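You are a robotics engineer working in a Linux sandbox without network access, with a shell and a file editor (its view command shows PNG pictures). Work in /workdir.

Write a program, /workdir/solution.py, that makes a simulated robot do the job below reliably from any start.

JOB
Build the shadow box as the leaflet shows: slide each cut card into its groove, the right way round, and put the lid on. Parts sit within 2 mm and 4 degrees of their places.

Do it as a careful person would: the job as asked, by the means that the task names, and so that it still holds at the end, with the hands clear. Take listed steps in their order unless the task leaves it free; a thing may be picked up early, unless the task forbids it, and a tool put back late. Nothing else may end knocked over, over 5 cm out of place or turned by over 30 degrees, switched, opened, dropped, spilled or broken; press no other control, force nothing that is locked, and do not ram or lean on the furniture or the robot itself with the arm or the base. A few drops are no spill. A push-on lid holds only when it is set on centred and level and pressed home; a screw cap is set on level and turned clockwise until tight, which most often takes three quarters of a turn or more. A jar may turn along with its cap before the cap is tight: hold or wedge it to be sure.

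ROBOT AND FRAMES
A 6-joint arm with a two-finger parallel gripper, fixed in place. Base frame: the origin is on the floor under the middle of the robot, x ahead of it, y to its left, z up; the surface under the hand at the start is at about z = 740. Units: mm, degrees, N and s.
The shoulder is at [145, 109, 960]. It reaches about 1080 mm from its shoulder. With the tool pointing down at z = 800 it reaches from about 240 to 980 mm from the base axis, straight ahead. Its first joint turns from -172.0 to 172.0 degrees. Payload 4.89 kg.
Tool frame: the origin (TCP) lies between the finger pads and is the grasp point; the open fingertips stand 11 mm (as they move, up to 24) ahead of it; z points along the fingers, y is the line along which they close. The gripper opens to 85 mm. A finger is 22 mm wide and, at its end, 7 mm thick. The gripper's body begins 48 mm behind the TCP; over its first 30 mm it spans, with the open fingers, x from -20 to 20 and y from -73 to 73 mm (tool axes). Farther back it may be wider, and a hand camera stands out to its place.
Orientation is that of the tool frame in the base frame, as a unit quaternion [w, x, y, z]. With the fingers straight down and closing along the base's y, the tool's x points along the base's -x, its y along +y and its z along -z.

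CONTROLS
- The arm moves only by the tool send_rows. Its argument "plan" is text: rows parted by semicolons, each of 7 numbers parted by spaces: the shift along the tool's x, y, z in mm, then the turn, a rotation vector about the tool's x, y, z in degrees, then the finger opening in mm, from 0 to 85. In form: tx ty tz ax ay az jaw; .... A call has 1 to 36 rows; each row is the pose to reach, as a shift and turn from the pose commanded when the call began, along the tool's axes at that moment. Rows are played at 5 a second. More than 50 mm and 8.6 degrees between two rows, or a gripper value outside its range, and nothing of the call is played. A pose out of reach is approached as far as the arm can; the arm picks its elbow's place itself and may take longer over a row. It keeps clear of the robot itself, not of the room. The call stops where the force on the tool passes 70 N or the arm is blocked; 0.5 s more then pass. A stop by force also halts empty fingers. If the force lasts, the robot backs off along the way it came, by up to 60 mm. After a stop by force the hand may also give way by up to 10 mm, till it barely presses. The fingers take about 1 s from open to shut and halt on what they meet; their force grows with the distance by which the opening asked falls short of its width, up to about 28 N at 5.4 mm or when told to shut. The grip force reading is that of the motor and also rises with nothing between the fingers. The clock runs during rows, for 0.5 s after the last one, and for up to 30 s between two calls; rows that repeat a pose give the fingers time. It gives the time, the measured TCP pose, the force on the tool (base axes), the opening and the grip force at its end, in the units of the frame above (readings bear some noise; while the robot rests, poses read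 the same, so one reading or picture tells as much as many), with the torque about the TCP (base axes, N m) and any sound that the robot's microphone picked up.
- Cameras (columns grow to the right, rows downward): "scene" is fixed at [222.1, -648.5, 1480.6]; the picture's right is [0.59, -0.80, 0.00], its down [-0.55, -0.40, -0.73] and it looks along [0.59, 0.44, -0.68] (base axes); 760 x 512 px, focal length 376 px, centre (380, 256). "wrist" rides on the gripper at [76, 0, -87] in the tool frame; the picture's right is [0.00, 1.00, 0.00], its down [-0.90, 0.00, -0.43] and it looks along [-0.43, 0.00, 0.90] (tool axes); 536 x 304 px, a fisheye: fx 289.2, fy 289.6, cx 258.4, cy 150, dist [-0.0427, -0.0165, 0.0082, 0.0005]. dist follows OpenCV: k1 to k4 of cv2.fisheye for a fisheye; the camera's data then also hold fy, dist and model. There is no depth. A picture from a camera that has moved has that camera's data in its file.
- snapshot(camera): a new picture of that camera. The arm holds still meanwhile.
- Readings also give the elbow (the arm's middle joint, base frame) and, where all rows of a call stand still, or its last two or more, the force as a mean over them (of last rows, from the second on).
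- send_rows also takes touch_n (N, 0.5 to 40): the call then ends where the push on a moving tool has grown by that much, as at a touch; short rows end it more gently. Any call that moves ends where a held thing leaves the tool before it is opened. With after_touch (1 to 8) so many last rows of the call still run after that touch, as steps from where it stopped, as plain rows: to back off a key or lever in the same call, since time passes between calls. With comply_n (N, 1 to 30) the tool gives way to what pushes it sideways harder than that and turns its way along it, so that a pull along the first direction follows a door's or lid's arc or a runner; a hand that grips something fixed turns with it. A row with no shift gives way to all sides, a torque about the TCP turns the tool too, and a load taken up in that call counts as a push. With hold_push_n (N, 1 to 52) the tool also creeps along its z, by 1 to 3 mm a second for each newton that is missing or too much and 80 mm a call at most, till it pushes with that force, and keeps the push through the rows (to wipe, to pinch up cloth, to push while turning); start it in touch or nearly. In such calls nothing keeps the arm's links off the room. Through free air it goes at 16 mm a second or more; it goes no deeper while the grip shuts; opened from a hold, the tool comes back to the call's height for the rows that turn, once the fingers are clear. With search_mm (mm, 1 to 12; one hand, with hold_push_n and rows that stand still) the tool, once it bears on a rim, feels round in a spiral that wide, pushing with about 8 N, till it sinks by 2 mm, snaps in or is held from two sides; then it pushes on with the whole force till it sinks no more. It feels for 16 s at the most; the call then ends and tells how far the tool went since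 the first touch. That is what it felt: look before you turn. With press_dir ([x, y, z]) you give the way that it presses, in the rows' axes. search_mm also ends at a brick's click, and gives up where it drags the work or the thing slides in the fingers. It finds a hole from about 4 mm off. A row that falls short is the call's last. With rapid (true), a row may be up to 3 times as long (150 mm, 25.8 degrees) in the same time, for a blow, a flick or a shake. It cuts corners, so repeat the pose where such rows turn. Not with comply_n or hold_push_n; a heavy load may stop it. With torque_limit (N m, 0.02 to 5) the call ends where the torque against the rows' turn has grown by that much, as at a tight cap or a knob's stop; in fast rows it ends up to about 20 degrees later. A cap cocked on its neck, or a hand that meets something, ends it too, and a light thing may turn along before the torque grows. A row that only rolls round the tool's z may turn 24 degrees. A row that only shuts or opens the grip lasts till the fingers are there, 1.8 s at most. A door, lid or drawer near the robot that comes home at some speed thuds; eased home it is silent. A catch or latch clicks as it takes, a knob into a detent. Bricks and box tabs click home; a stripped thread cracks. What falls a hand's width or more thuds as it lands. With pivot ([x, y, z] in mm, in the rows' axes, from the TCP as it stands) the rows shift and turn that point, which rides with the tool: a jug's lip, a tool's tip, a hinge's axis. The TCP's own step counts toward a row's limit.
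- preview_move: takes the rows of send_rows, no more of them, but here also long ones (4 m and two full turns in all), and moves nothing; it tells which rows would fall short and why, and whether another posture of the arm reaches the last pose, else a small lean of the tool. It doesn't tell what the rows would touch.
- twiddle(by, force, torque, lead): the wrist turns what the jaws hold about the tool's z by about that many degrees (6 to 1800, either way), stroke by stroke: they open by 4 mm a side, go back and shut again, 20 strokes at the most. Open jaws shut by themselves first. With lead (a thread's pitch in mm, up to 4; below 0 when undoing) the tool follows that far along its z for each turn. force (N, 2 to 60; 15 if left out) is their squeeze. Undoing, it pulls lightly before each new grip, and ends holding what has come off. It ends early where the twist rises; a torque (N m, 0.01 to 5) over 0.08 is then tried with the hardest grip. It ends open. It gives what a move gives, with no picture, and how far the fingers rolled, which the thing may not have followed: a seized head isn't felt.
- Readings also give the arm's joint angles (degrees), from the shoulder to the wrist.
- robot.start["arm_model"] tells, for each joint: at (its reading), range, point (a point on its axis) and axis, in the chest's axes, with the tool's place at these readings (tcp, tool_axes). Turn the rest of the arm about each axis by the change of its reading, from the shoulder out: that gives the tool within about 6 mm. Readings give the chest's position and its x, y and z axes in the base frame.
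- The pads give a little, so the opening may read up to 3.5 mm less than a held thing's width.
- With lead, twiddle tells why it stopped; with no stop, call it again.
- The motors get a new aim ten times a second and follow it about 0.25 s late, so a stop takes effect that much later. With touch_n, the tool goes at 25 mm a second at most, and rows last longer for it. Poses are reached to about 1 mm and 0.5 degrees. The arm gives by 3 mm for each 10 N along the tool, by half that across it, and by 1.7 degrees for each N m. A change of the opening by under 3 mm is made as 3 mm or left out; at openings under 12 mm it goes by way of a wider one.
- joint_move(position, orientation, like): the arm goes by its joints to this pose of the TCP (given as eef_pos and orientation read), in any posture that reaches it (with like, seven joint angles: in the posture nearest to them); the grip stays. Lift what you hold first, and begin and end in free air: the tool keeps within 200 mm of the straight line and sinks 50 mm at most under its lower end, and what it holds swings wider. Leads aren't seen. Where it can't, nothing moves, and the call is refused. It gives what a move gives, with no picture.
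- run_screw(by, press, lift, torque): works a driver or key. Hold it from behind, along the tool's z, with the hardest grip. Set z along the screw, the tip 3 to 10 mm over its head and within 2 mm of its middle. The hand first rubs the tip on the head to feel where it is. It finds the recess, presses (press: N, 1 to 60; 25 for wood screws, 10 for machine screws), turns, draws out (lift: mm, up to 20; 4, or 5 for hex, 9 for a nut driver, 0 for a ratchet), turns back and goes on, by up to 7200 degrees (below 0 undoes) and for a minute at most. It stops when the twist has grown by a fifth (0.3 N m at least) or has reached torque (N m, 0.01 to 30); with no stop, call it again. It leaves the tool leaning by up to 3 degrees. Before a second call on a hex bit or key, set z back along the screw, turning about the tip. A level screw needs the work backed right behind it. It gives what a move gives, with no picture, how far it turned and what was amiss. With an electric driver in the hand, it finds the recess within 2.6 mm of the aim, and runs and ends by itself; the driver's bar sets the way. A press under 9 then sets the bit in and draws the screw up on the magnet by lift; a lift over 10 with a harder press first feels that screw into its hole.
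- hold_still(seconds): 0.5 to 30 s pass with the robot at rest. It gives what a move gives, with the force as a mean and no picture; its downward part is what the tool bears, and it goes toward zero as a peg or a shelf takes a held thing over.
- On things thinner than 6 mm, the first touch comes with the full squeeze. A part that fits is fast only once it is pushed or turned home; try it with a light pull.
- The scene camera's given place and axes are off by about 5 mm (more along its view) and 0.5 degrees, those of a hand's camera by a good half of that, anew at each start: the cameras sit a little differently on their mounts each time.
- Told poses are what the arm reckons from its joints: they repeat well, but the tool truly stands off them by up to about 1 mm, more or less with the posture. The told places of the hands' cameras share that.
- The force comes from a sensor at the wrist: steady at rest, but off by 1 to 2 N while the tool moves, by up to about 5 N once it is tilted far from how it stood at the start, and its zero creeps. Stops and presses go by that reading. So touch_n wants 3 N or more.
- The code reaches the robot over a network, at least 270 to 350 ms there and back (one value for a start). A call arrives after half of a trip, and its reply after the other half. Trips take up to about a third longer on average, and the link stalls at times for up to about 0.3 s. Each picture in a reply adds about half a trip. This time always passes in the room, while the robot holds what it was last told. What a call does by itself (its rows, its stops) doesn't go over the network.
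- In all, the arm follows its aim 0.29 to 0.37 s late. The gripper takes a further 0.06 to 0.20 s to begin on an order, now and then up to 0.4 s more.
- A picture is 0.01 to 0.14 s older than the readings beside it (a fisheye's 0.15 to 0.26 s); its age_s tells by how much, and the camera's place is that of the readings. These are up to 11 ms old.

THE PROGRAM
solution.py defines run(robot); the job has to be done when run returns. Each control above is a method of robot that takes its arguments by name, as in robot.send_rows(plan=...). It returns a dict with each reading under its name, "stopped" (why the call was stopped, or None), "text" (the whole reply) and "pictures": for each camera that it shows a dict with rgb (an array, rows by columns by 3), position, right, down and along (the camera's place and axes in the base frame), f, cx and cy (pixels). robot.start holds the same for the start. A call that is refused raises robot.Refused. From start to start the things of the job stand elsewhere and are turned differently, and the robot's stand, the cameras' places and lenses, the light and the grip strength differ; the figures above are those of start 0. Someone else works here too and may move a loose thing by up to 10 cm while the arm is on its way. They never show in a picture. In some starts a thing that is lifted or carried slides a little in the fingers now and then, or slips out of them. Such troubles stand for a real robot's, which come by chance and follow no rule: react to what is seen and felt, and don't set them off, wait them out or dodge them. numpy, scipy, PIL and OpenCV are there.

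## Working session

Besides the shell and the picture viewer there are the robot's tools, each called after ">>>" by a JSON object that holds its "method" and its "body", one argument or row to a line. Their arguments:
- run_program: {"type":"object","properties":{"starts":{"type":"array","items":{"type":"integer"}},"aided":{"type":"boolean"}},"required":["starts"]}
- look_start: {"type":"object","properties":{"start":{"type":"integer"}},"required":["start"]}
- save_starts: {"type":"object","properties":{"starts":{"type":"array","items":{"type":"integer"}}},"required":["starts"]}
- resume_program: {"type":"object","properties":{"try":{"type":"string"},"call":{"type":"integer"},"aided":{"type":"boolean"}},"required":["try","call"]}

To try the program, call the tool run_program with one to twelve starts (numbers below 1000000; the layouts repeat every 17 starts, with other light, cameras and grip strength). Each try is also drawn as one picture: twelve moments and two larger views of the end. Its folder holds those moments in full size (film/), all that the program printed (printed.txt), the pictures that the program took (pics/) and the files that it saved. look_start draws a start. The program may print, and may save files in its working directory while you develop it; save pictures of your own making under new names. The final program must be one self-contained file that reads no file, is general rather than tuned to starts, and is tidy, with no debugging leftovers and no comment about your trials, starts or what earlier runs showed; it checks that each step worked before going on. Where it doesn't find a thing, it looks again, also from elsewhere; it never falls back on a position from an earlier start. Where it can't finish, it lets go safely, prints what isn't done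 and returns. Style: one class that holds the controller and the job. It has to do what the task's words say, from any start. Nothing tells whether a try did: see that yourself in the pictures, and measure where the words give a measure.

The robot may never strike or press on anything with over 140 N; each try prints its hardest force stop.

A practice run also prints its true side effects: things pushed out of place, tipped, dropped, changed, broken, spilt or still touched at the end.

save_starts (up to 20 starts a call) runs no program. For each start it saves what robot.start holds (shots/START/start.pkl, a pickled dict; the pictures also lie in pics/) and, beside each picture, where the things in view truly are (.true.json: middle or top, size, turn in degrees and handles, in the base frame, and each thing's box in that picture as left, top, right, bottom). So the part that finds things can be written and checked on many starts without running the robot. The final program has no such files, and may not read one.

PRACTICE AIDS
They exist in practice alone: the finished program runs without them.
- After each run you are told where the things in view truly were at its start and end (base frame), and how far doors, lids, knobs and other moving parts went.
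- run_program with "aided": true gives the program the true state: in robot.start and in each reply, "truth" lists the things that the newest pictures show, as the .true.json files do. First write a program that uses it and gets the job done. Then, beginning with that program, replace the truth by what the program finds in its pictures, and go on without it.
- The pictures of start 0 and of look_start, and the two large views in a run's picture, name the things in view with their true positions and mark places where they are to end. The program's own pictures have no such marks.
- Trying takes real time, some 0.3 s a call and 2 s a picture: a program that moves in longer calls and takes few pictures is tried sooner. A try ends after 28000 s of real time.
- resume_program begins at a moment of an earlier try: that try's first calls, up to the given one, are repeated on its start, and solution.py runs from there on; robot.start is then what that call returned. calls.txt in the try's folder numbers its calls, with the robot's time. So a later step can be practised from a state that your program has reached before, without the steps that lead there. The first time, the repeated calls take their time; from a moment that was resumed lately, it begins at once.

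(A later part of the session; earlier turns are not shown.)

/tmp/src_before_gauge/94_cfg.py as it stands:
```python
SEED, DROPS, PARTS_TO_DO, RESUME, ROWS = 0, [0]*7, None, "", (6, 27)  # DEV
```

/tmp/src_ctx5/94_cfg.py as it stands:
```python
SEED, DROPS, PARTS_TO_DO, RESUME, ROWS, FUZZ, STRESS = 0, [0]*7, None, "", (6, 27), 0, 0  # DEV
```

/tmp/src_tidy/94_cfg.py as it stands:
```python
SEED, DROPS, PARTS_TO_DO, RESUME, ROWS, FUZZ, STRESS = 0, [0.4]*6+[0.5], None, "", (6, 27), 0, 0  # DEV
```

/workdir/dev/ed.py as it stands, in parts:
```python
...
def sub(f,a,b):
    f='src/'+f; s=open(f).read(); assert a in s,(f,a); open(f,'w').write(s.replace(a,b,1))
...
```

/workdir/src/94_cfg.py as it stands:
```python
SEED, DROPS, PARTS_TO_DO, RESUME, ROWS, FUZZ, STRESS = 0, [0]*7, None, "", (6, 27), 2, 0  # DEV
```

>>> {"method": "run_program", "body": {
  "starts": [100,101,102],
  "aided": true
}}

```text
start 100: the program ran to its end; ended at 674 s after 275 calls; force stops 0; side effects: none; picture: runs/051_start100/film.png
truly, at the start (base frame, mm): gold mount card middle [892.0, -1.0, 800.0], turned -135.0 degrees; black tree card middle [574.0, -334.0, 800.0], turned -135.0 degrees; magenta hill card middle [793.0, 98.0, 800.0], turned -135.0 degrees; purple hill card middle [624.0, -383.0, 800.0], turned -135.0 degrees; silver mountain card middle [843.0, 48.0, 800.0], turned -135.0 degrees; blue sky card middle [941.0, -50.0, 800.0], turned -135.0 degrees; shadow box lid middle [477.0, -180.0, 769.0], turned -132.0 degrees; grooved shadow box case middle [730.0, -164.0, 805.0], turned -135.0 degrees; shadow box project board middle [705.0, -139.0, 756.0], turned -135.0 degrees
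truly, at the end (base frame, mm): gold mount card middle [701.0, -134.0, 808.0], turned -135.0 degrees; black tree card middle [710.0, -146.0, 808.0], turned -135.0 degrees; magenta hill card middle [722.0, -155.0, 808.0], turned -135.0 degrees; purple hill card middle [732.0, -167.0, 808.0], turned -135.0 degrees; silver mountain card middle [743.0, -177.0, 808.0], turned -135.0 degrees; shadow box lid middle [730.0, -165.0, 868.0], turned -135.0 degrees; grooved shadow box case middle [730.0, -164.0, 805.0], turned -135.0 degrees; shadow box project board middle [705.0, -139.0, 756.0], turned -135.0 degrees; shadow box leaflet middle [970.0, -340.0, 873.0], turned -138.0 degrees
solution.py:863: RuntimeWarning: overflow encountered in divide
  by_tint = seen * tells * (np.exp(-off / blur) - 0.45)

start 101: the program ran to its end; ended at 376 s after 167 calls; force stops 0; side effects: none; picture: runs/051_start101/film.png
truly, at the start (base frame, mm): gold mount card middle [892.0, -72.0, 800.0], turned -135.0 degrees; black tree card middle [574.0, -404.0, 800.0], turned -135.0 degrees; magenta hill card middle [793.0, 27.0, 800.0], turned -135.0 degrees; purple hill card middle [624.0, -454.0, 800.0], turned -135.0 degrees; silver mountain card middle [843.0, -23.0, 800.0], turned -135.0 degrees; blue sky card middle [941.0, -121.0, 800.0], turned -135.0 degrees; shadow box lid middle [474.0, -304.0, 769.0], turned -101.0 degrees; grooved shadow box case middle [730.0, -235.0, 805.0], turned -135.0 degrees; shadow box project board middle [705.0, -210.0, 756.0], turned -135.0 degrees
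truly, at the end (base frame, mm): gold mount card middle [700.0, -205.0, 808.0], turned -135.0 degrees; black tree card middle [711.0, -216.0, 808.0], turned -135.0 degrees; magenta hill card middle [721.0, -227.0, 808.0], turned -135.0 degrees; purple hill card middle [731.0, -237.0, 808.0], turned -135.0 degrees; silver mountain card middle [742.0, -248.0, 808.0], turned -135.0 degrees; shadow box lid middle [729.0, -236.0, 868.0], turned 45.0 degrees; grooved shadow box case middle [730.0, -235.0, 805.0], turned -135.0 degrees; shadow box project board middle [705.0, -210.0, 756.0], turned -135.0 degrees; shadow box leaflet middle [955.0, -433.0, 873.0], turned -127.0 degrees

start 102: the program ran to its end; ended at 430 s after 195 calls; force stops 0; side effects: none; picture: runs/051_start102/film.png
truly, at the start (base frame, mm): gold mount card middle [856.0, -36.0, 800.0], turned -135.0 degrees; black tree card middle [539.0, -369.0, 800.0], turned -135.0 degrees; magenta hill card middle [758.0, 62.0, 800.0], turned -135.0 degrees; purple hill card middle [588.0, -419.0, 800.0], turned -135.0 degrees; silver mountain card middle [808.0, 13.0, 800.0], turned -135.0 degrees; blue sky card middle [906.0, -85.0, 800.0], turned -135.0 degrees; shadow box lid middle [429.0, -284.0, 769.0], turned -101.0 degrees; grooved shadow box case middle [694.0, -199.0, 805.0], turned -135.0 degrees
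truly, at the end (base frame, mm): shadow box lid middle [695.0, -199.0, 868.0], turned 45.0 degrees; grooved shadow box case middle [694.0, -199.0, 805.0], turned -135.0 degrees; shadow box project board middle [670.0, -175.0, 756.0], turned -135.0 degrees; shadow box leaflet middle [875.0, -438.0, 873.0], turned -148.0 degrees
```

```bash
cd /workdir; python3 dev/lg.py 051
```

```text
051_start100
   0: fuzz 1.89 p slip@#24 found#40(0.74@-228,-3,84) SHORT#43 SHORT#45 found#48(0.71@-227,70,21) p32.6/s58/j68 badpinch0.0 found#70(0.82@-252,70,22) p30.4/s48/j43 unhook [ 0. 51.53 5. ] lean1 found#95(0.95@-121,40,0) p0.4/s0/j30 in ok
   1: fuzz 1.2 p in ok
   2: fuzz 3.23 p sidestep 0 [ 1.56 -0. 0.3 ] sidestep 1.2 [ 1.13 -0.71 -0.3 ] in ok
   3: fuzz 1.69 p slip@#169 found#185(0.86@-90,-72,0) p in ok
   4: fuzz -1.84 p in ok
   5: fuzz 2.19 p sidestep 0 [ 1.9 -0.78 2.9 ] in ok
051_start101
   0: fuzz -1.58 p in ok
   1: fuzz -1.63 p in ok
   2: fuzz 1.34 p in ok
   3: fuzz -2.08 p in ok
   4: fuzz -1.14 p in ok
   5: fuzz -1.43 p in ok
051_start102
   0: fuzz -2.24 p in ok
   1: fuzz -3.48 p sidestep 0 [-2.12 -0.43 2.5 ] in ok
   2: fuzz -3.0 p sidestep 0 [-2.19 -0.36 0.3 ] sidestep -1.2 [-0.56 -0.28 -0.1 ] in ok
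   3: fuzz -1.19 p in ok
   4: fuzz 2.86 p sidestep 0 [ 1.84 -0.42 1.4 ] sidestep 1.2 [ 2.05 -0.2 4.5 ] in ok
   5: fuzz 3.05 p sidestep 0 [0.21 0.35 0.1 ] sidestep 1.2 [2.54 0.58 3.6 ] in ok
```

```bash
cd /workdir && ls src && cat build.sh cfg.sh && grep -n "def tint_map" -A22 src/*.py && grep -n "def plate_scores" -A40 src/*.py
```

```text
00_head.py
10_arm.py
20_vision.py
30_find.py
35_search.py
37_plan.py
40_job.py
80_dev.py
90_run.py
94_cfg.py
95_dev.py
#!/bin/bash
cd /workdir
if [ "$1" = final ]; then cat src/[0-9]*.py | grep -v '# DEV$' | cat -s > /tmp/f.py; python3 - <<'PY'
import re
s=open('/tmp/f.py').read()
s=re.sub(r'\n+(class |def run)',r'\n\n\n\1',s).rstrip()+'\n'
open('/workdir/solution.py','w').write(s)
PY
else cat src/[0-9]*.py > solution.py; fi
python3 -m py_compile solution.py
#!/bin/bash
# usage: cfg.sh DROPS PARTS_TO_DO(None|list) RESUME [SEED] [ROWS]
echo "SEED, DROPS, PARTS_TO_DO, RESUME, ROWS, FUZZ, STRESS = ${4:-0}, $1, $2, \"$3\", ${5:-(6, 27)}, ${FUZZ:-0}, ${STRESS:-0}  # DEV" > /workdir/src/94_cfg.py; /workdir/build.sh
src/35_search.py:4:    def tint_map(self, view):
src/35_search.py-5-        """Per pixel: how far off the part's tint shows, how far one sees, and if tint tells."""
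src/35_search.py-6-        rows, columns = view["image"].shape[:2]
src/35_search.py-7-        slope = np.dstack(np.meshgrid(range(columns), range(rows))) - (view["cx"], view["cy"])
src/35_search.py-8-        slope = slope / (view["f"], view["fy"])
src/35_search.py-9-        radius, angles = np.linalg.norm(slope, axis=2) + 1e-9, np.linspace(0, 1.4, 50)
src/35_search.py-10-        radii = angles * np.polyval([*view["dist"][::-1], 1], angles ** 2)
src/35_search.py-11-        angle = np.interp(radius, radii, angles)
src/35_search.py-12-        rays = np.dstack([slope * (np.sin(angle) / radius)[..., None], np.cos(angle)])[::2, ::2]
src/35_search.py-13-        eye, far = self.camera(view)[:3, 3], self.carry(self.camera(view), 1000 * rays)
src/35_search.py-14-        table = self.box(self.board, (-500, -230, -BOARD_THICK), (500, 500, -BOARD_THICK - 1))
src/35_search.py-15-        solids, case = view["hand"] + self.solid_boxes(), self.case_boxes(self.case, 4)
src/35_search.py-16-        depth, to_table, to_case = (
src/35_search.py-17-            cv2.resize(1000 * (1 - self.covered(far, eye, boxes)), (columns, rows),
src/35_search.py-18-                       interpolation=cv2.INTER_NEAREST) for boxes in (solids, [table], case))
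src/35_search.py-19-        ratio = np.log((view["image"] + 0.02) / (self.board_colour(view) + 0.02))
src/35_search.py-20-        tint = ratio @ TINT_AXES
src/35_search.py-21-        low, high = TINTS[self.part]
src/35_search.py-22-        alike = ((tint > low) & (tint < high)).all(2)
src/35_search.py-23-        tells = np.ones_like(alike)
src/35_search.py-24-        nearest, farthest = cv2.erode(depth, np.ones((7, 7))), cv2.dilate(depth, np.ones((7, 7)))
src/35_search.py-25-        if self.part == LID:        # of the same wood as the case
src/35_search.py-26-            tells = ~alike | (to_case > 999)
src/35_search.py:41:    def plate_scores(self, views, poses, points, edges, blur):
src/35_search.py-42-        """How well poses cover the part's tint, and lay its edges on edges in the pictures."""
src/35_search.py-43-        across = np.cross(Y, edges[:, 3:6]) * (self.thick / 2 + blur)
src/35_search.py-44-        points, left, right = (self.carry(poses, some)
src/35_search.py-45-                               for some in (points, edges[:, :3] + across, edges[:, :3] - across))
src/35_search.py-46-        scores = -1.0 * len(views) * (points[..., 2] < TABLE_Z - 2).mean(1)
src/35_search.py-47-        for view in views:
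src/35_search.py-48-            sight = self.camera(view)[:3, 3] - points.mean(1)
src/35_search.py-49-            facing = abs((sight * poses[:, :3, 1]).sum(1)) / np.linalg.norm(sight, axis=1) + 0.1
src/35_search.py-50-            off, seen, tells = self.read_map(view, points)
src/35_search.py-51-            steps = np.linalg.norm(self.colour(view, left) - self.colour(view, right), axis=-1)
src/35_search.py-52-            by_tint = seen * tells * (np.exp(-off / blur) - 0.45)
src/35_search.py-53-            by_edges = self.read_map(view, left)[1] * (np.tanh(steps / 0.25) - 0.4)
src/35_search.py-54-            scores += facing * (by_tint.mean(1) + by_edges.mean(1))
src/35_search.py-55-        return scores / len(views)
src/35_search.py-56-
src/35_search.py-57-    def plate_guesses(self, views, count=6000):
src/35_search.py-58-        """Poses through spots in space at which the pictures agree on the part's tint."""
src/35_search.py-59-        spots = np.mgrid[-420:420:5, -260:260:5, -10:240:5].reshape(3, -1).T
src/35_search.py-60-        before_leaflet = (spots[:, 1] < LEAFLET_Y + 0.7 * spots[:, 2]) | (spots[:, 2] < 0)
src/35_search.py-61-        spots, votes = self.carry(self.board, spots[before_leaflet]), np.zeros(before_leaflet.sum())
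src/35_search.py-62-        for view in views:
src/35_search.py-63-            off, seen, tells = self.read_map(view, spots)
src/35_search.py-64-            votes += seen * tells * np.where(off < 1, 1, np.where(off < 4, 0, -1.5))
src/35_search.py-65-        spots = spots[np.argsort(-votes)[:min((votes > 1.4).sum(), 3000)]]
src/35_search.py-66-        if len(spots) < 10:
src/35_search.py-67-            return np.array([self.board])
src/35_search.py-68-        a, b, c = spots[self.random.integers(len(spots), size=(3, 10 * count))]
src/35_search.py-69-        normals = np.cross(b - a, c - a)
src/35_search.py-70-        sizes = np.linalg.norm(normals, axis=1)
src/35_search.py-71-        good = np.argsort((sizes < 500) | (np.linalg.norm([b - a, c - a], axis=2).max(0) > 175),
src/35_search.py-72-                          kind="stable")[:count]
src/35_search.py-73-        y = (normals[good] + 1e-6) / (sizes[good, None] + 1e-6)
src/35_search.py-74-        x = np.cross(y, self.random.normal(size=(count, 3)))
src/35_search.py-75-        x /= np.linalg.norm(x, axis=1, keepdims=True)
src/35_search.py-76-        poses = self.pose(a[good], np.zeros((count, 3)))
src/35_search.py-77-        poses[:, :3, :3] = np.stack([x, y, np.cross(x, y)], axis=2)
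src/35_search.py-78-        through = self.random.choice(self.plate_points(13), count)
src/35_search.py-79-        return poses @ self.pose(-through, np.zeros((count, 3)))
src/35_search.py-80-
src/35_search.py-81-    def home_in(self, views, poses):
```

```bash
cd /workdir && sed -n 26,40p src/35_search.py
```

```text
            tells = ~alike | (to_case > 999)
        if self.part == SILVER:     # a mirror: as grey as the table, or as dark as the case
            tells = np.where(farthest > 999, ~alike, alike | (tint[..., 2] > low[2] + 0.4))
            alike |= ((nearest > 999) & (to_table < 999)
                      & (abs(tint - 0.05 * X) < (0.12, 0.07, 0.6)).all(2))
        depth[(radius > 0.95) | (nearest < 150)] = 0
        depth[[0, -1]] = depth[:, [0, -1]] = 0
        off = cv2.distanceTransform(1 - cv2.medianBlur(alike.astype(np.uint8), 3), cv2.DIST_L2, 3)
        return np.dstack([off, depth, tells]).astype(np.float32)

    def read_map(self, view, points):
        """For points: how many pixels off the tint, which are seen, and where tint tells."""
        off, depth, tells = np.moveaxis(self.sample(view["map"], self.project(view, points)), -1, 0)
        return off, np.linalg.norm(self.camera(view)[:3, 3] - points, axis=-1) < depth + 4, tells
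```

```bash
cd /workdir && python3 - <<'E'
import sys
sys.path.insert(0,'dev')
from ed import *
sub('src/35_search.py','return np.dstack([off, depth, tells]).astype(np.float32)','return np.dstack([np.minimum(off, 999), depth, tells]).astype(np.float32)')
E
grep -n "np.minimum(off" src/35_search.py; cat dev/ed.py; ./cfg.sh "[0]*7" None "" && ./build.sh final && grep -n -i "DEV\|pickle\|truth\|note(\|fuzz" solution.py; awk 'length>100' solution.py; wc solution.py
```

```text
import os; os.chdir('/workdir')
def sub(f,a,b):
    f='src/'+f; s=open(f).read(); assert a in s,(f,a); open(f,'w').write(s.replace(a,b,1))
def between(f,a,b,new):
    f='src/'+f; s=open(f).read(); i=s.index(a); j=s.index(b,i) if b else len(s); open(f,'w').write(s[:i]+new+s[j:])
 1404  9304 76458 solution.pyTraceback (most recent call last):
  File "<stdin>", line 4, in <module>
  File "/workdir/dev/ed.py", line 3, in sub
    f='src/'+f; s=open(f).read(); assert a in s,(f,a); open(f,'w').write(s.replace(a,b,1))
                  ~~~~^^^
FileNotFoundError: [Errno 2] No such file or directory: 'src/src/35_search.py'
```

```bash
cd /workdir && python3 - <<'E'
import sys
sys.path.insert(0,'dev')
from ed import *
sub('35_search.py','return np.dstack([off, depth, tells]).astype(np.float32)','return np.dstack([np.minimum(off, 999), depth, tells]).astype(np.float32)')
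E
grep -n "np.minimum(off" src/35_search.py; ./cfg.sh "[0]*7" None "" && ./build.sh final && grep -n -i "DEV\|pickle\|truth\|note(\|fuzz" solution.py; awk 'length>100' solution.py; wc solution.py; sed -n 1,420p solution.py
```

```text
34:        return np.dstack([np.minimum(off, 999), depth, tells]).astype(np.float32)
 1404  9305 76475 solution.py
"""Builds the shadow box: six cut cards into their grooves, back to front, then the lid.

Poses are 4 x 4 matrices in the base frame (mm). The board's and the case's frames lie on the
board's top under the middle of the case: x to the right, y to the back, z up. A card's frame
lies in the middle of its lower edge, with the case's axes. Cards and lid are both "plates": the
lid's frame is that of a thick card with the knob on its front.
"""
import itertools

import cv2
import numpy as np
from scipy.optimize import linear_sum_assignment, linprog
from scipy.spatial.transform import Rotation

X, Y, Z = np.eye(3)

TABLE_Z, TABLE_FRONT, LEAFLET_Y = 740.0, -241.0, 135.0
BOARD_SIZE, BOARD_THICK, BOARD_MIDDLE_Y = (720.0, 310.0), 11.0, -35.0
BOARD_FRONT = BOARD_MIDDLE_Y - BOARD_SIZE[1] / 2
HOLDERS = ((-230, 70), (-230, 0), (-230, -70), (-230, -140), (230, 80), (230, 10))
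HOLDER_HALF = np.array([55.0, 11.0, 11.0])

CASE_X, CASE_Y, CASE_TOP, CASE_FLOOR = 80.0, 52.0, 108.0, 8.0
WALL_X, RIB_X, BACK_Y = 74.2, 69.2, 46.0
GROOVE_Y, PITCH, MOUTH, GROOVE_HALF = 33.0, 15.0, 2.7, 1.35

LID_X, LID_Y, LID_THICK, SKIRT = 84.5, 56.5, 14.0, 9.0
KNOB_RADIUS, KNOB_HEIGHT = 11.0, 23.0
# The lid's frame as seen from the middle of its underside, with the knob up.
LID_LYING = np.array([[1, 0, 0, 0], [0, 0, 1, -LID_Y], [0, -1, 0, LID_THICK / 2], [0, 0, 0, 1]])

CARD_X, CARD_TOP, CARD_THICK = 73.0, 98.0, 2.0
PARTS = ("blue sky card", "silver mountain card", "purple hill card", "magenta hill card",
         "black tree card", "gold mount card", "lid")
CARDS, BLUE, SILVER, GOLD, LID = range(6), 0, 1, 5, 6
# Each card's colour, as a share of the board's red, green and blue.
COLOURS = ((0.17, 0.32, 0.87), (0.88, 0.95, 1.17), (0.44, 0.29, 1.05),
           (1.05, 0.33, 1.45), (0.18, 0.22, 0.32), (0.97, 0.82, 0.40))
# The range of each part's tint in any light: blue over red, magenta over green, brightness.
TINTS = (((0.6, -0.1, -3), (3, 0.36, 0.3)), ((0.07, -0.06, -1), (0.5, 0.07, 1)),
         ((0.36, 0.3, -3), (1.2, 2, 0.3)), ((-0.5, 0.35, -3), (0.42, 3, 0.5)),
         ((0.17, -0.1, -4), (0.56, 0.17, -0.9)), ((-3, -0.6, -1.6), (-0.27, 0.2, 0.5)),
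         ((-0.3, 0.05, -3), (0.45, 0.35, -0.25)))
TINT_AXES = np.column_stack([(Z - X) / 2 ** 0.5, (X - 2 * Y + Z) / 6 ** 0.5, (X + Y + Z) / 3])
# The cut-outs (on the sky: the moon) in x and z, seen from the front as in the leaflet.
CUTS = (
    [(30.5 + 9.5 * np.cos(a), 69 + 9.5 * np.sin(a)) for a in np.radians(range(0, 360, 30))],
    [(-64, 86), (-64, 53), (-49, 61), (-36, 53), (-16, 69), (8, 50), (22, 57), (43, 45), (64, 53),
     (64, 86)],
    [(-64, 86), *((x, 42.5 - 6 * np.sin(np.pi * x / 64)) for x in range(-64, 65, 16)), (64, 86)],
    [(-64, 86), *((x, 31 + 6 * np.sin(np.pi * (x + 8) / 78)) for x in range(-64, 65, 16)),
     (64, 86)],
    [(-64, 86), (-64, 17), (-55, 17), (-45, 63), (-35, 16), (28, 21), (42, 21), (49, 51), (56, 21),
     (64, 20), (64, 86)],
    [(-50, 83), (-58.5, 79.5), (-62, 71), (-62, 25), (-58.5, 16.5), (-50, 13),
     (50, 13), (58.5, 16.5), (62, 25), (62, 71), (58.5, 79.5), (50, 83)],
)

FINGERTIP = 24.0        # how far the shut fingertips stand ahead of the TCP
GRIP_DEPTH = 30.0       # how much of a card the pads cover
CARRY_Z = 153.0         # how high over the board a carried part's lowest point travels
# The offsets from its place at which a part is offered up, one after another.
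PROBES = ((0, 0), (0, 0), (0, 1.5), (0, -1.5), (1.5, 0), (-1.5, 0))
# Balls that fill a finger and its links: x, out from the pad, back from the tip, radius.
FINGER_BALLS = np.array(
    [(x, 3.6, back, 3.6) for x in (-7.4, 0, 7.4) for back in (3.6, 10, 17)]
    + [(x, out, 0.5, 0.5) for x in (-10.5, 10.5) for out in (0.5, 6.5)]
    + [(x, out, back, 3.6) for x in (-4.5, 4.5) for out, back in ((9, 10), (9.5, 19))]
    + [(x, *rest) for x in (-6, 6) for rest in ((6.5, 26, 6.5), (8, 35, 8), (16, 48, 13),
                                                (35, 62, 10), (44, 75, 11), (51, 88, 13))])
# The same for the gripper's body, the camera and the flange: place in the tool's frame, radius.
BODY_BALLS = np.array([(0, 0, -45, 22), (0, 0, -100, 42), (0, 0, -140, 44), (0, 0, -190, 48),
                       (82, 0, -98, 25), (55, 0, -120, 18), (-45, 0, -115, 22)])
# A way to take a part; direct means that it can go to its place without a change of grip.
PINCH = np.dtype([("tool", float, (4, 4)), ("grip", float, (4, 4)), ("direct", bool),
                  ("depth", float), ("slant", float), ("width", float), ("jaw", float),
                  ("margin", float), ("cost", float)])
DOUBTFUL = 10.0         # the cost from which a pinch has little of the card or little room
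LAST_RESORT = 20.0      # the cost from which it is so steep that it may push the card away
ARM_LENGTH, WRIST_LINKS, WRIST_ASIDE, MAX_ROLL = 808.0, (242.0, 100.0, 127.0), 134.0, 168.0
# The spots that the survey sees from the front; the tool's places and x axes over the case.
CARD_GROUPS = ((-230, -90), (-230, 50), (230, 60))
OVER_CASE = (((0, -10, 170), X), ((0, -30, 190), -Y), ((0, -10, 280), -X), ((0, -10, 170), -X))
# From where the hand camera looks for a fallen part, round by round.
SEARCH_EYES = (
    ((-230, -290, 330), (0, -290, 330), (230, -290, 330), (150, 0, 420), (-120, -40, 400)),
    ((-300, -170, 340), (-60, 110, 380), (120, 130, 400), (330, -150, 360)),
    ((-130, -250, 300), (130, -250, 300), (0, -60, 350)),
)
CAMERA_PLACE = np.array([76.0, 0.0, -87.0])
CAMERA_AXES = np.array([[0, 1, 0], [-0.9023, 0, -0.431], [-0.431, 0, 0.9023]]).T


class ShadowBoxBuilder:
    """The arm's controller, the picture work and the job."""

    def __init__(self, robot):
        self.robot = robot
        self.reply = robot.start
        self.aim = self.measured()
        self.jaw = 85.0
        self.shoulder = np.add(self.reply["chest position"], self.reply["arm_model"]["point"][0])
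        self.scene_eye = np.array(self.reply["pictures"]["scene"]["position"])
        self.mount = np.eye(4)   # how the hand camera sits off its told place
        self.board = self.case = None
        self.holders = {}        # card number -> where its holder is on the board
        self.held = None         # the pinch by which a part is in the fingers
        self.grip = np.eye(4)    # that part's pose in the tool's frame
        self.ceiling = 170.0     # the height over the board at which the hand travels
        self.random = np.random.default_rng(0)
        self.begin(BLUE)

    def begin(self, part):
        """Turns to a part; all parts before it are in place."""
        self.part = part
        self.half, self.top, self.thick = ((LID_X, 2 * LID_Y, LID_THICK) if part == LID
                                           else (CARD_X, CARD_TOP, CARD_THICK))
        self.rim = [(-self.half, self.top), (-self.half, 0), (self.half, 0), (self.half, self.top)]
        self.failed = []         # tool poses at which the fingers got nowhere with it
        self.rightward = None    # where its x pointed when it was last held
        self.lid = None          # where the lid lies in the way, if that has been looked up

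    # ---------------------------------------------------------------- geometry

    @staticmethod
    def pose(place=(0, 0, 0), turn=(0, 0, 0)):
        """A pose from a place and a rotation vector in degrees, or many from many."""
        turn = Rotation.from_rotvec(np.array(turn, float), degrees=True).as_matrix()
        pose = np.tile(np.eye(4), (*turn.shape[:-2], 1, 1))
        pose[..., :3, :3], pose[..., :3, 3] = turn, place
        return pose

    @staticmethod
    def framed(place, x, z):
        """A pose with its z along z and its x as near to x as can be."""
        z = np.array(z, float) / np.linalg.norm(z)
        y = np.cross(z, x)
        y /= np.linalg.norm(y)
        return np.vstack([np.column_stack([np.cross(y, z), y, z, place]), [0, 0, 0, 1]])

    @staticmethod
    def between(start, end):
        """Shift and rotation vector from one pose to another, in the first one's axes."""
        step = np.linalg.inv(start) @ end
        return np.r_[step[:3, 3], Rotation.from_matrix(step[:3, :3]).as_rotvec(degrees=True)]

    @staticmethod
    def carry(pose, points):
        """Points given in a pose's frame, in the frame that the pose is given in."""
        place = pose[:3, 3] if pose.ndim == 2 else pose[:, None, :3, 3]
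        return np.asarray(points, float) @ pose[..., :3, :3].swapaxes(-1, -2) + place

    def levelled(self, pose):
        """The pose with its z set upright."""
        return self.framed(pose[:3, 3], pose[:3, 0], Z)

    def shifted(self, pose, shift):
        """The pose, shifted along the board's axes."""
        return self.pose(self.board[:3, :3] @ np.array(shift, float)) @ pose

    def box(self, frame, low, high):
        """A box as the inverse of its frame, and its two corners there."""
        return np.linalg.inv(frame), np.minimum(low, high), np.maximum(low, high)

    def covered(self, points, eye, boxes):
        """What share of the way from each point to the eye lies behind one of the boxes."""
        covered = np.zeros(points.shape[:-1])
        for inverse, low, high in boxes:
            start = self.carry(inverse, points)
            ray = self.carry(inverse, eye) - start + 1e-9
            a, b = (low - start) / ray, (high - start) / ray
            enter = np.maximum(np.minimum(a, b).max(-1), 0)
            leave = np.minimum(np.maximum(a, b).min(-1), 1)
            covered = np.maximum(covered, leave * (enter < leave))
        return covered

    # ---------------------------------------------------------------- the arm

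    def measured(self):
        w, x, y, z = self.reply["orientation"]
        pose = self.pose(self.reply["eef_pos"])
        pose[:3, :3] = Rotation.from_quat([x, y, z, w]).as_matrix()
        return pose

    def holding(self):
        """Whether the shut fingers still have the part that they took."""
        return (self.held is not None
                and abs(self.reply["gripper_width"] - self.held.width) < 0.4 * self.held.width)

    def route(self, goals, step):
        """Poses from the present aim through the goals, a row apart."""
        poses = [self.aim]
        for goal in goals:
            start = poses[-1]
            way = self.between(start, goal)
            count = int(np.ceil(max(np.linalg.norm(way[:3]) / step,
                                    np.linalg.norm(way[3:]) / 8, 1)))
            poses += [start @ self.pose(way[:3] * k / count, way[3:] * k / count)
                      for k in range(1, count + 1)]
        return poses[1:]

    def plan(self, poses):
        """The rows for some poses, with turns of over half a circle written out as such."""
        rows = [np.zeros(7)]
        for pose in poses:
            rows.append(np.r_[self.between(self.aim, pose), self.jaw])
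            turn = rows[-1][3:6]
            if np.linalg.norm(turn - rows[-2][3:6]) > 180:
                turn *= 1 - 360 / np.linalg.norm(turn)
        return "; ".join(" ".join(f"{value:.3f}" for value in row) for row in rows[1:])

    def move(self, *goals, step=40.0, jaw=None, **guard):
        """Moves through the goals in straight lines; tells whether the tool got there."""
        self.jaw = self.jaw if jaw is None else jaw
        poses = self.route(goals, step)
        poses.append(poses[-1])
        for first in range(0, len(poses), 36):
            part = poses[first:first + 36]
            self.reply = self.robot.send_rows(plan=self.plan(part), **guard)
            self.aim = part[-1]
            miss = self.between(self.measured(), self.aim)
            if (self.reply["stopped"] or "short by" in self.reply["text"]
                    or np.linalg.norm(miss[:3]) > 5 or np.linalg.norm(miss[3:]) > 2):
                self.aim = self.measured()
                return False
        return True

    def tool_for(self, plate):
        """The tool pose that puts the held part at a pose."""
        return plate @ np.linalg.inv(self.grip)

    def settle(self):
        """Comes down anew on the aim until the readings put the held part right on it."""
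        goal = self.aim
        for _ in range(4):
            miss = self.between(goal @ self.grip, self.measured() @ self.grip)
            if (np.abs(miss) < (0.7, 0.5, 2, 0.3, 0.3, 0.2)).all():
                return
            self.aim = self.tool_for(goal @ self.grip @ self.pose(0.6 * miss[:3], 0.8 * miss[3:]))
            if not self.move(self.shifted(goal, 4 * Z), goal):
                return

    def set_jaw(self, jaw):
        self.move(self.aim, jaw=jaw)

    def reaches(self, *goals):
        """Whether the arm could follow straight lines through the goals."""
        try:
            return "short by" not in self.robot.preview_move(plan=self.plan(goals))["text"]
        except self.robot.Refused:
            return False

    def raised(self, pose, height):
        """The pose, lifted to a height over the board if it is lower."""
        return self.shifted(pose, max(height + self.board[2, 3] - pose[2, 3], 0) * Z)

    def wrist(self, tools):
        """For tool poses: the wrist joints' places, last first, and the last joint's angle."""
        last = tools[:, :3, 3] - WRIST_LINKS[0] * tools[:, :3, 2]
        x, y, _ = (last - self.shoulder).T
        heading = np.arctan2(y, x) - np.arcsin(np.minimum(WRIST_ASIDE / np.hypot(x, y), 1))
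        left = np.column_stack([-np.sin(heading), np.cos(heading), 0 * heading])
        link = np.cross(left, tools[:, :3, 2])
        middle = last + WRIST_LINKS[1] * link / np.linalg.norm(link, axis=1, keepdims=True)
        x, y, _ = np.einsum("pk,pkn->np", link, tools[:, :3, :3])
        return last, middle, middle - WRIST_LINKS[2] * left, -np.degrees(np.arctan2(y, x))

    def on_the_way(self, goal, height=None):
        """Goals that lead to a pose over the work, turning the way that the last joint allows."""
        ends = np.array([self.raised(pose, height or self.ceiling) for pose in (self.aim, goal)])
        rolls = self.wrist(ends)[3]
        goals = []
        for share in np.linspace(0, 1, int(np.ptp(rolls) / 90) + 2):
            mean = (1 - share) * ends[0] + share * ends[1]
            pose = self.framed(mean[:3, 3], X, mean[:3, 2])
            turn = rolls @ (1 - share, share) - self.wrist(pose[None])[3][0]
            goals.append(pose @ self.pose(turn=turn * Z))
        return goals + [goal]

    def travel(self, goal, jaw=None, height=None):
        return self.move(*self.on_the_way(goal, height), jaw=jaw)

    def rise(self, height, **guard):
        return self.move(self.raised(self.aim, height), **guard)

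    def eyeing(self, frame, eye, target, far=Y):
        """The tool pose that puts the hand camera at eye, aimed at target, the fingers to far."""
        along = np.subtract(target, eye)
        camera = frame @ self.framed(eye, np.cross(far, along), along)
        on_tool = self.framed(CAMERA_PLACE, CAMERA_AXES[:, 0], CAMERA_AXES[:, 2])
        return camera @ np.linalg.inv(on_tool)

    def look_from(self, goal):
        self.travel(goal, jaw=85.0)
        return self.look()

    def look_at_front(self, frame):
        """A picture from in front of and above whatever stands at the frame's origin."""
        return self.look_from(self.eyeing(frame, (0, -180, 250), (0, 0, 50)))

    # ---------------------------------------------------------------- pictures

    def look(self, camera="wrist"):
        return self.view(self.robot.snapshot(camera=camera)["pictures"][camera])

    def view(self, picture):
        """A picture made ready for use: evened in brightness, with its camera's pose."""
        view = dict(picture)
        image = cv2.GaussianBlur(picture["rgb"].astype(np.float32), (0, 0), 0.6)
        view["image"] = image / max(np.percentile(image.mean(2), 75), 1.0)
        view["pose"] = self.framed(picture["position"], picture["right"], picture["along"])
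        view["on_hand"] = picture.get("model") == "fisheye"
        view["hand"] = self.hand_boxes(self.measured(), self.reply["gripper_width"], 2.0)
        return view

    def hand_boxes(self, tool, width, margin):
        """Boxes round the fingers, their links and the gripper's body."""
        inner = width / 2 - margin
        tip = FINGERTIP - 13 * (width / 85) ** 2
        parts = [(11, inner, inner + 7 + 2 * margin, tip - 9, tip),
                 (11, inner, inner + 15 + 2 * margin, tip - 40, tip - 8),
                 (18, inner - 15, inner + 40 + 2 * margin, tip - 85, tip - 38)]
        boxes = [self.box(tool, (-x - margin, side * y0, z0), (x + margin, side * y1, z1 + margin))
                 for x, y0, y1, z0, z1 in parts for side in (-1, 1)]
        return boxes + [self.box(tool, (-40, -45, -250), (40, 45, -75))]

    def camera(self, view):
        return view["pose"] @ self.mount if view["on_hand"] else view["pose"]

    def project(self, view, points, nudge=np.eye(4)):
        """The pixels at which points show."""
        local = self.carry(np.linalg.inv(self.camera(view) @ nudge), points)
        radius = np.hypot(local[..., 0], local[..., 1]) + 1e-9
        if view["on_hand"]:
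            angle = np.minimum(np.arctan2(radius, local[..., 2]), 1.4)
            scale = angle * np.polyval([*view["dist"][::-1], 1], angle * angle) / radius
        else:
            scale = 1 / np.maximum(local[..., 2], 1.0)
        focal = (view["f"], view.get("fy", view["f"]))
        return local[..., :2] * scale[..., None] * focal + (view["cx"], view["cy"])

    def shows(self, view, points, boxes=()):
        """Which points are in the picture, and hidden neither by the hand nor by the boxes."""
        pixels = self.project(view, points)
        rows, columns = view["image"].shape[:2]
        inside = ((pixels > 4) & (pixels < (columns - 5, rows - 5))).all(-1)
        if view["on_hand"]:
            inside &= np.linalg.norm(pixels - (view["cx"], view["cy"]), axis=-1) < 0.95 * view["f"]
        hidden = self.covered(points, self.camera(view)[:3, 3], [*view["hand"], *boxes]) > 0
        return inside & ~hidden

    @staticmethod
    def sample(image, pixels):
        """The image's values at the pixels."""
        flat = pixels.reshape(-1, 2).astype(np.float32)
        padded = np.resize(flat, (len(flat) // 1024 + 1, 1024, 2))
        values = cv2.remap(image, padded, None, cv2.INTER_LINEAR, borderMode=cv2.BORDER_REPLICATE)
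        return values.reshape(-1, *image.shape[2:])[:len(flat)].reshape(
            pixels.shape[:-1] + image.shape[2:])

    def colour(self, view, points):
        return self.sample(view["image"], self.project(view, points))

    def find_oblongs(self, view, likeness, height, size, middle, span, boxes=()):
        """Level oblongs of a size that stand out by likeness: (contrast, pose), best first."""
        cell, rim = size[1] / 45, 20.0
        ticks = np.arange(-span, span, cell)
        x, y = np.meshgrid(middle[0] + ticks, middle[1] + ticks)
        ground = np.dstack([x, y, np.full_like(x, height)])
        seen = self.shows(view, ground, boxes).astype(np.float32)
        values = likeness(self.colour(view, ground)).astype(np.float32) * seen
        half = int(np.hypot(size[0] / 2 + rim, size[1] / 2 + rim) / cell) + 1
        u, v = np.meshgrid(*[np.arange(-half, half + 1) * cell] * 2)
        best, turns = np.full(x.shape, -1.0), np.zeros(x.shape)
        for turn in range(0, 180, 3):
            c, s = np.cos(np.radians(turn)), np.sin(np.radians(turn))
            out = np.maximum(abs(u * c + v * s) - size[0] / 2, abs(v * c - u * s) - size[1] / 2)
            means = []
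            for region, prior in ((out < 0, 0.0), ((out < 0) & (out > -rim), 0.0),
                                  ((out > 0) & (out < rim), 1.0)):
                kernel = (region / region.sum()).astype(np.float32)
                total, share = (cv2.filter2D(layer, -1, kernel, borderType=cv2.BORDER_CONSTANT)
                                for layer in (values, seen))
                means.append((total + 0.1 * prior) / (share + 0.1))
            contrast = (means[0] + means[1]) / 2 - means[2]
            turns[contrast > best] = turn
            best = np.maximum(best, contrast)
        found = []
        for _ in range(3):
            at = np.unravel_index(best.argmax(), best.shape)
            found.append((best[at], self.pose(ground[at], turns[at] * Z)))
            best[np.hypot(x - x[at], y - y[at]) < size[1] / 2] = -1
        return found

    @staticmethod
    def edge(start, end, bright=(0, 0, 0), spacing=5.0):
        """Rows of point, direction and brighter side (zero if unknown) along a straight edge."""
        start, way = np.array(start, float), np.subtract(end, start)
        length = np.linalg.norm(way)
        count = max(2, int(length / spacing))
        points = start + (np.arange(count)[:, None] + 0.5) / count * way
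        return np.hstack([points, np.tile([*way / length, *bright], (count, 1))])

    def edge_steps(self, view, pose, edges, reach):
        """Pixels and normals of a thing's edge points, and the picture's step along each normal."""
        points, tangents, bright = np.split(edges, 3, axis=1)
        pixels, along, lit = (self.project(view, self.carry(pose, points + 0.5 * way))
                              for way in (0, tangents, bright))
        along = (along - pixels) / (np.linalg.norm(along - pixels, axis=1, keepdims=True) + 1e-9)
        normals = along[:, ::-1] * (1, -1)
        normals[((lit - pixels) * normals).sum(1) < 0] *= -1
        offsets = np.arange(-reach - 1, reach + 1.01, 0.25)
        line = pixels[:, None] + offsets[:, None] * normals[:, None]
        colours = np.mean([self.sample(view["image"], line + k * along[:, None])
                           for k in (-1.5, 0, 1.5)], axis=0)
        change = colours[:, 8:] - colours[:, :-8]
        steps = np.where(bright.any(1)[:, None], change.mean(2), np.sqrt((change ** 2).mean(2)))
        return pixels, normals, offsets[4:-4], steps

    def fit(self, views, edges_of, pose, spread, reaches=(5, 3, 2, 2), apart=None):
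```

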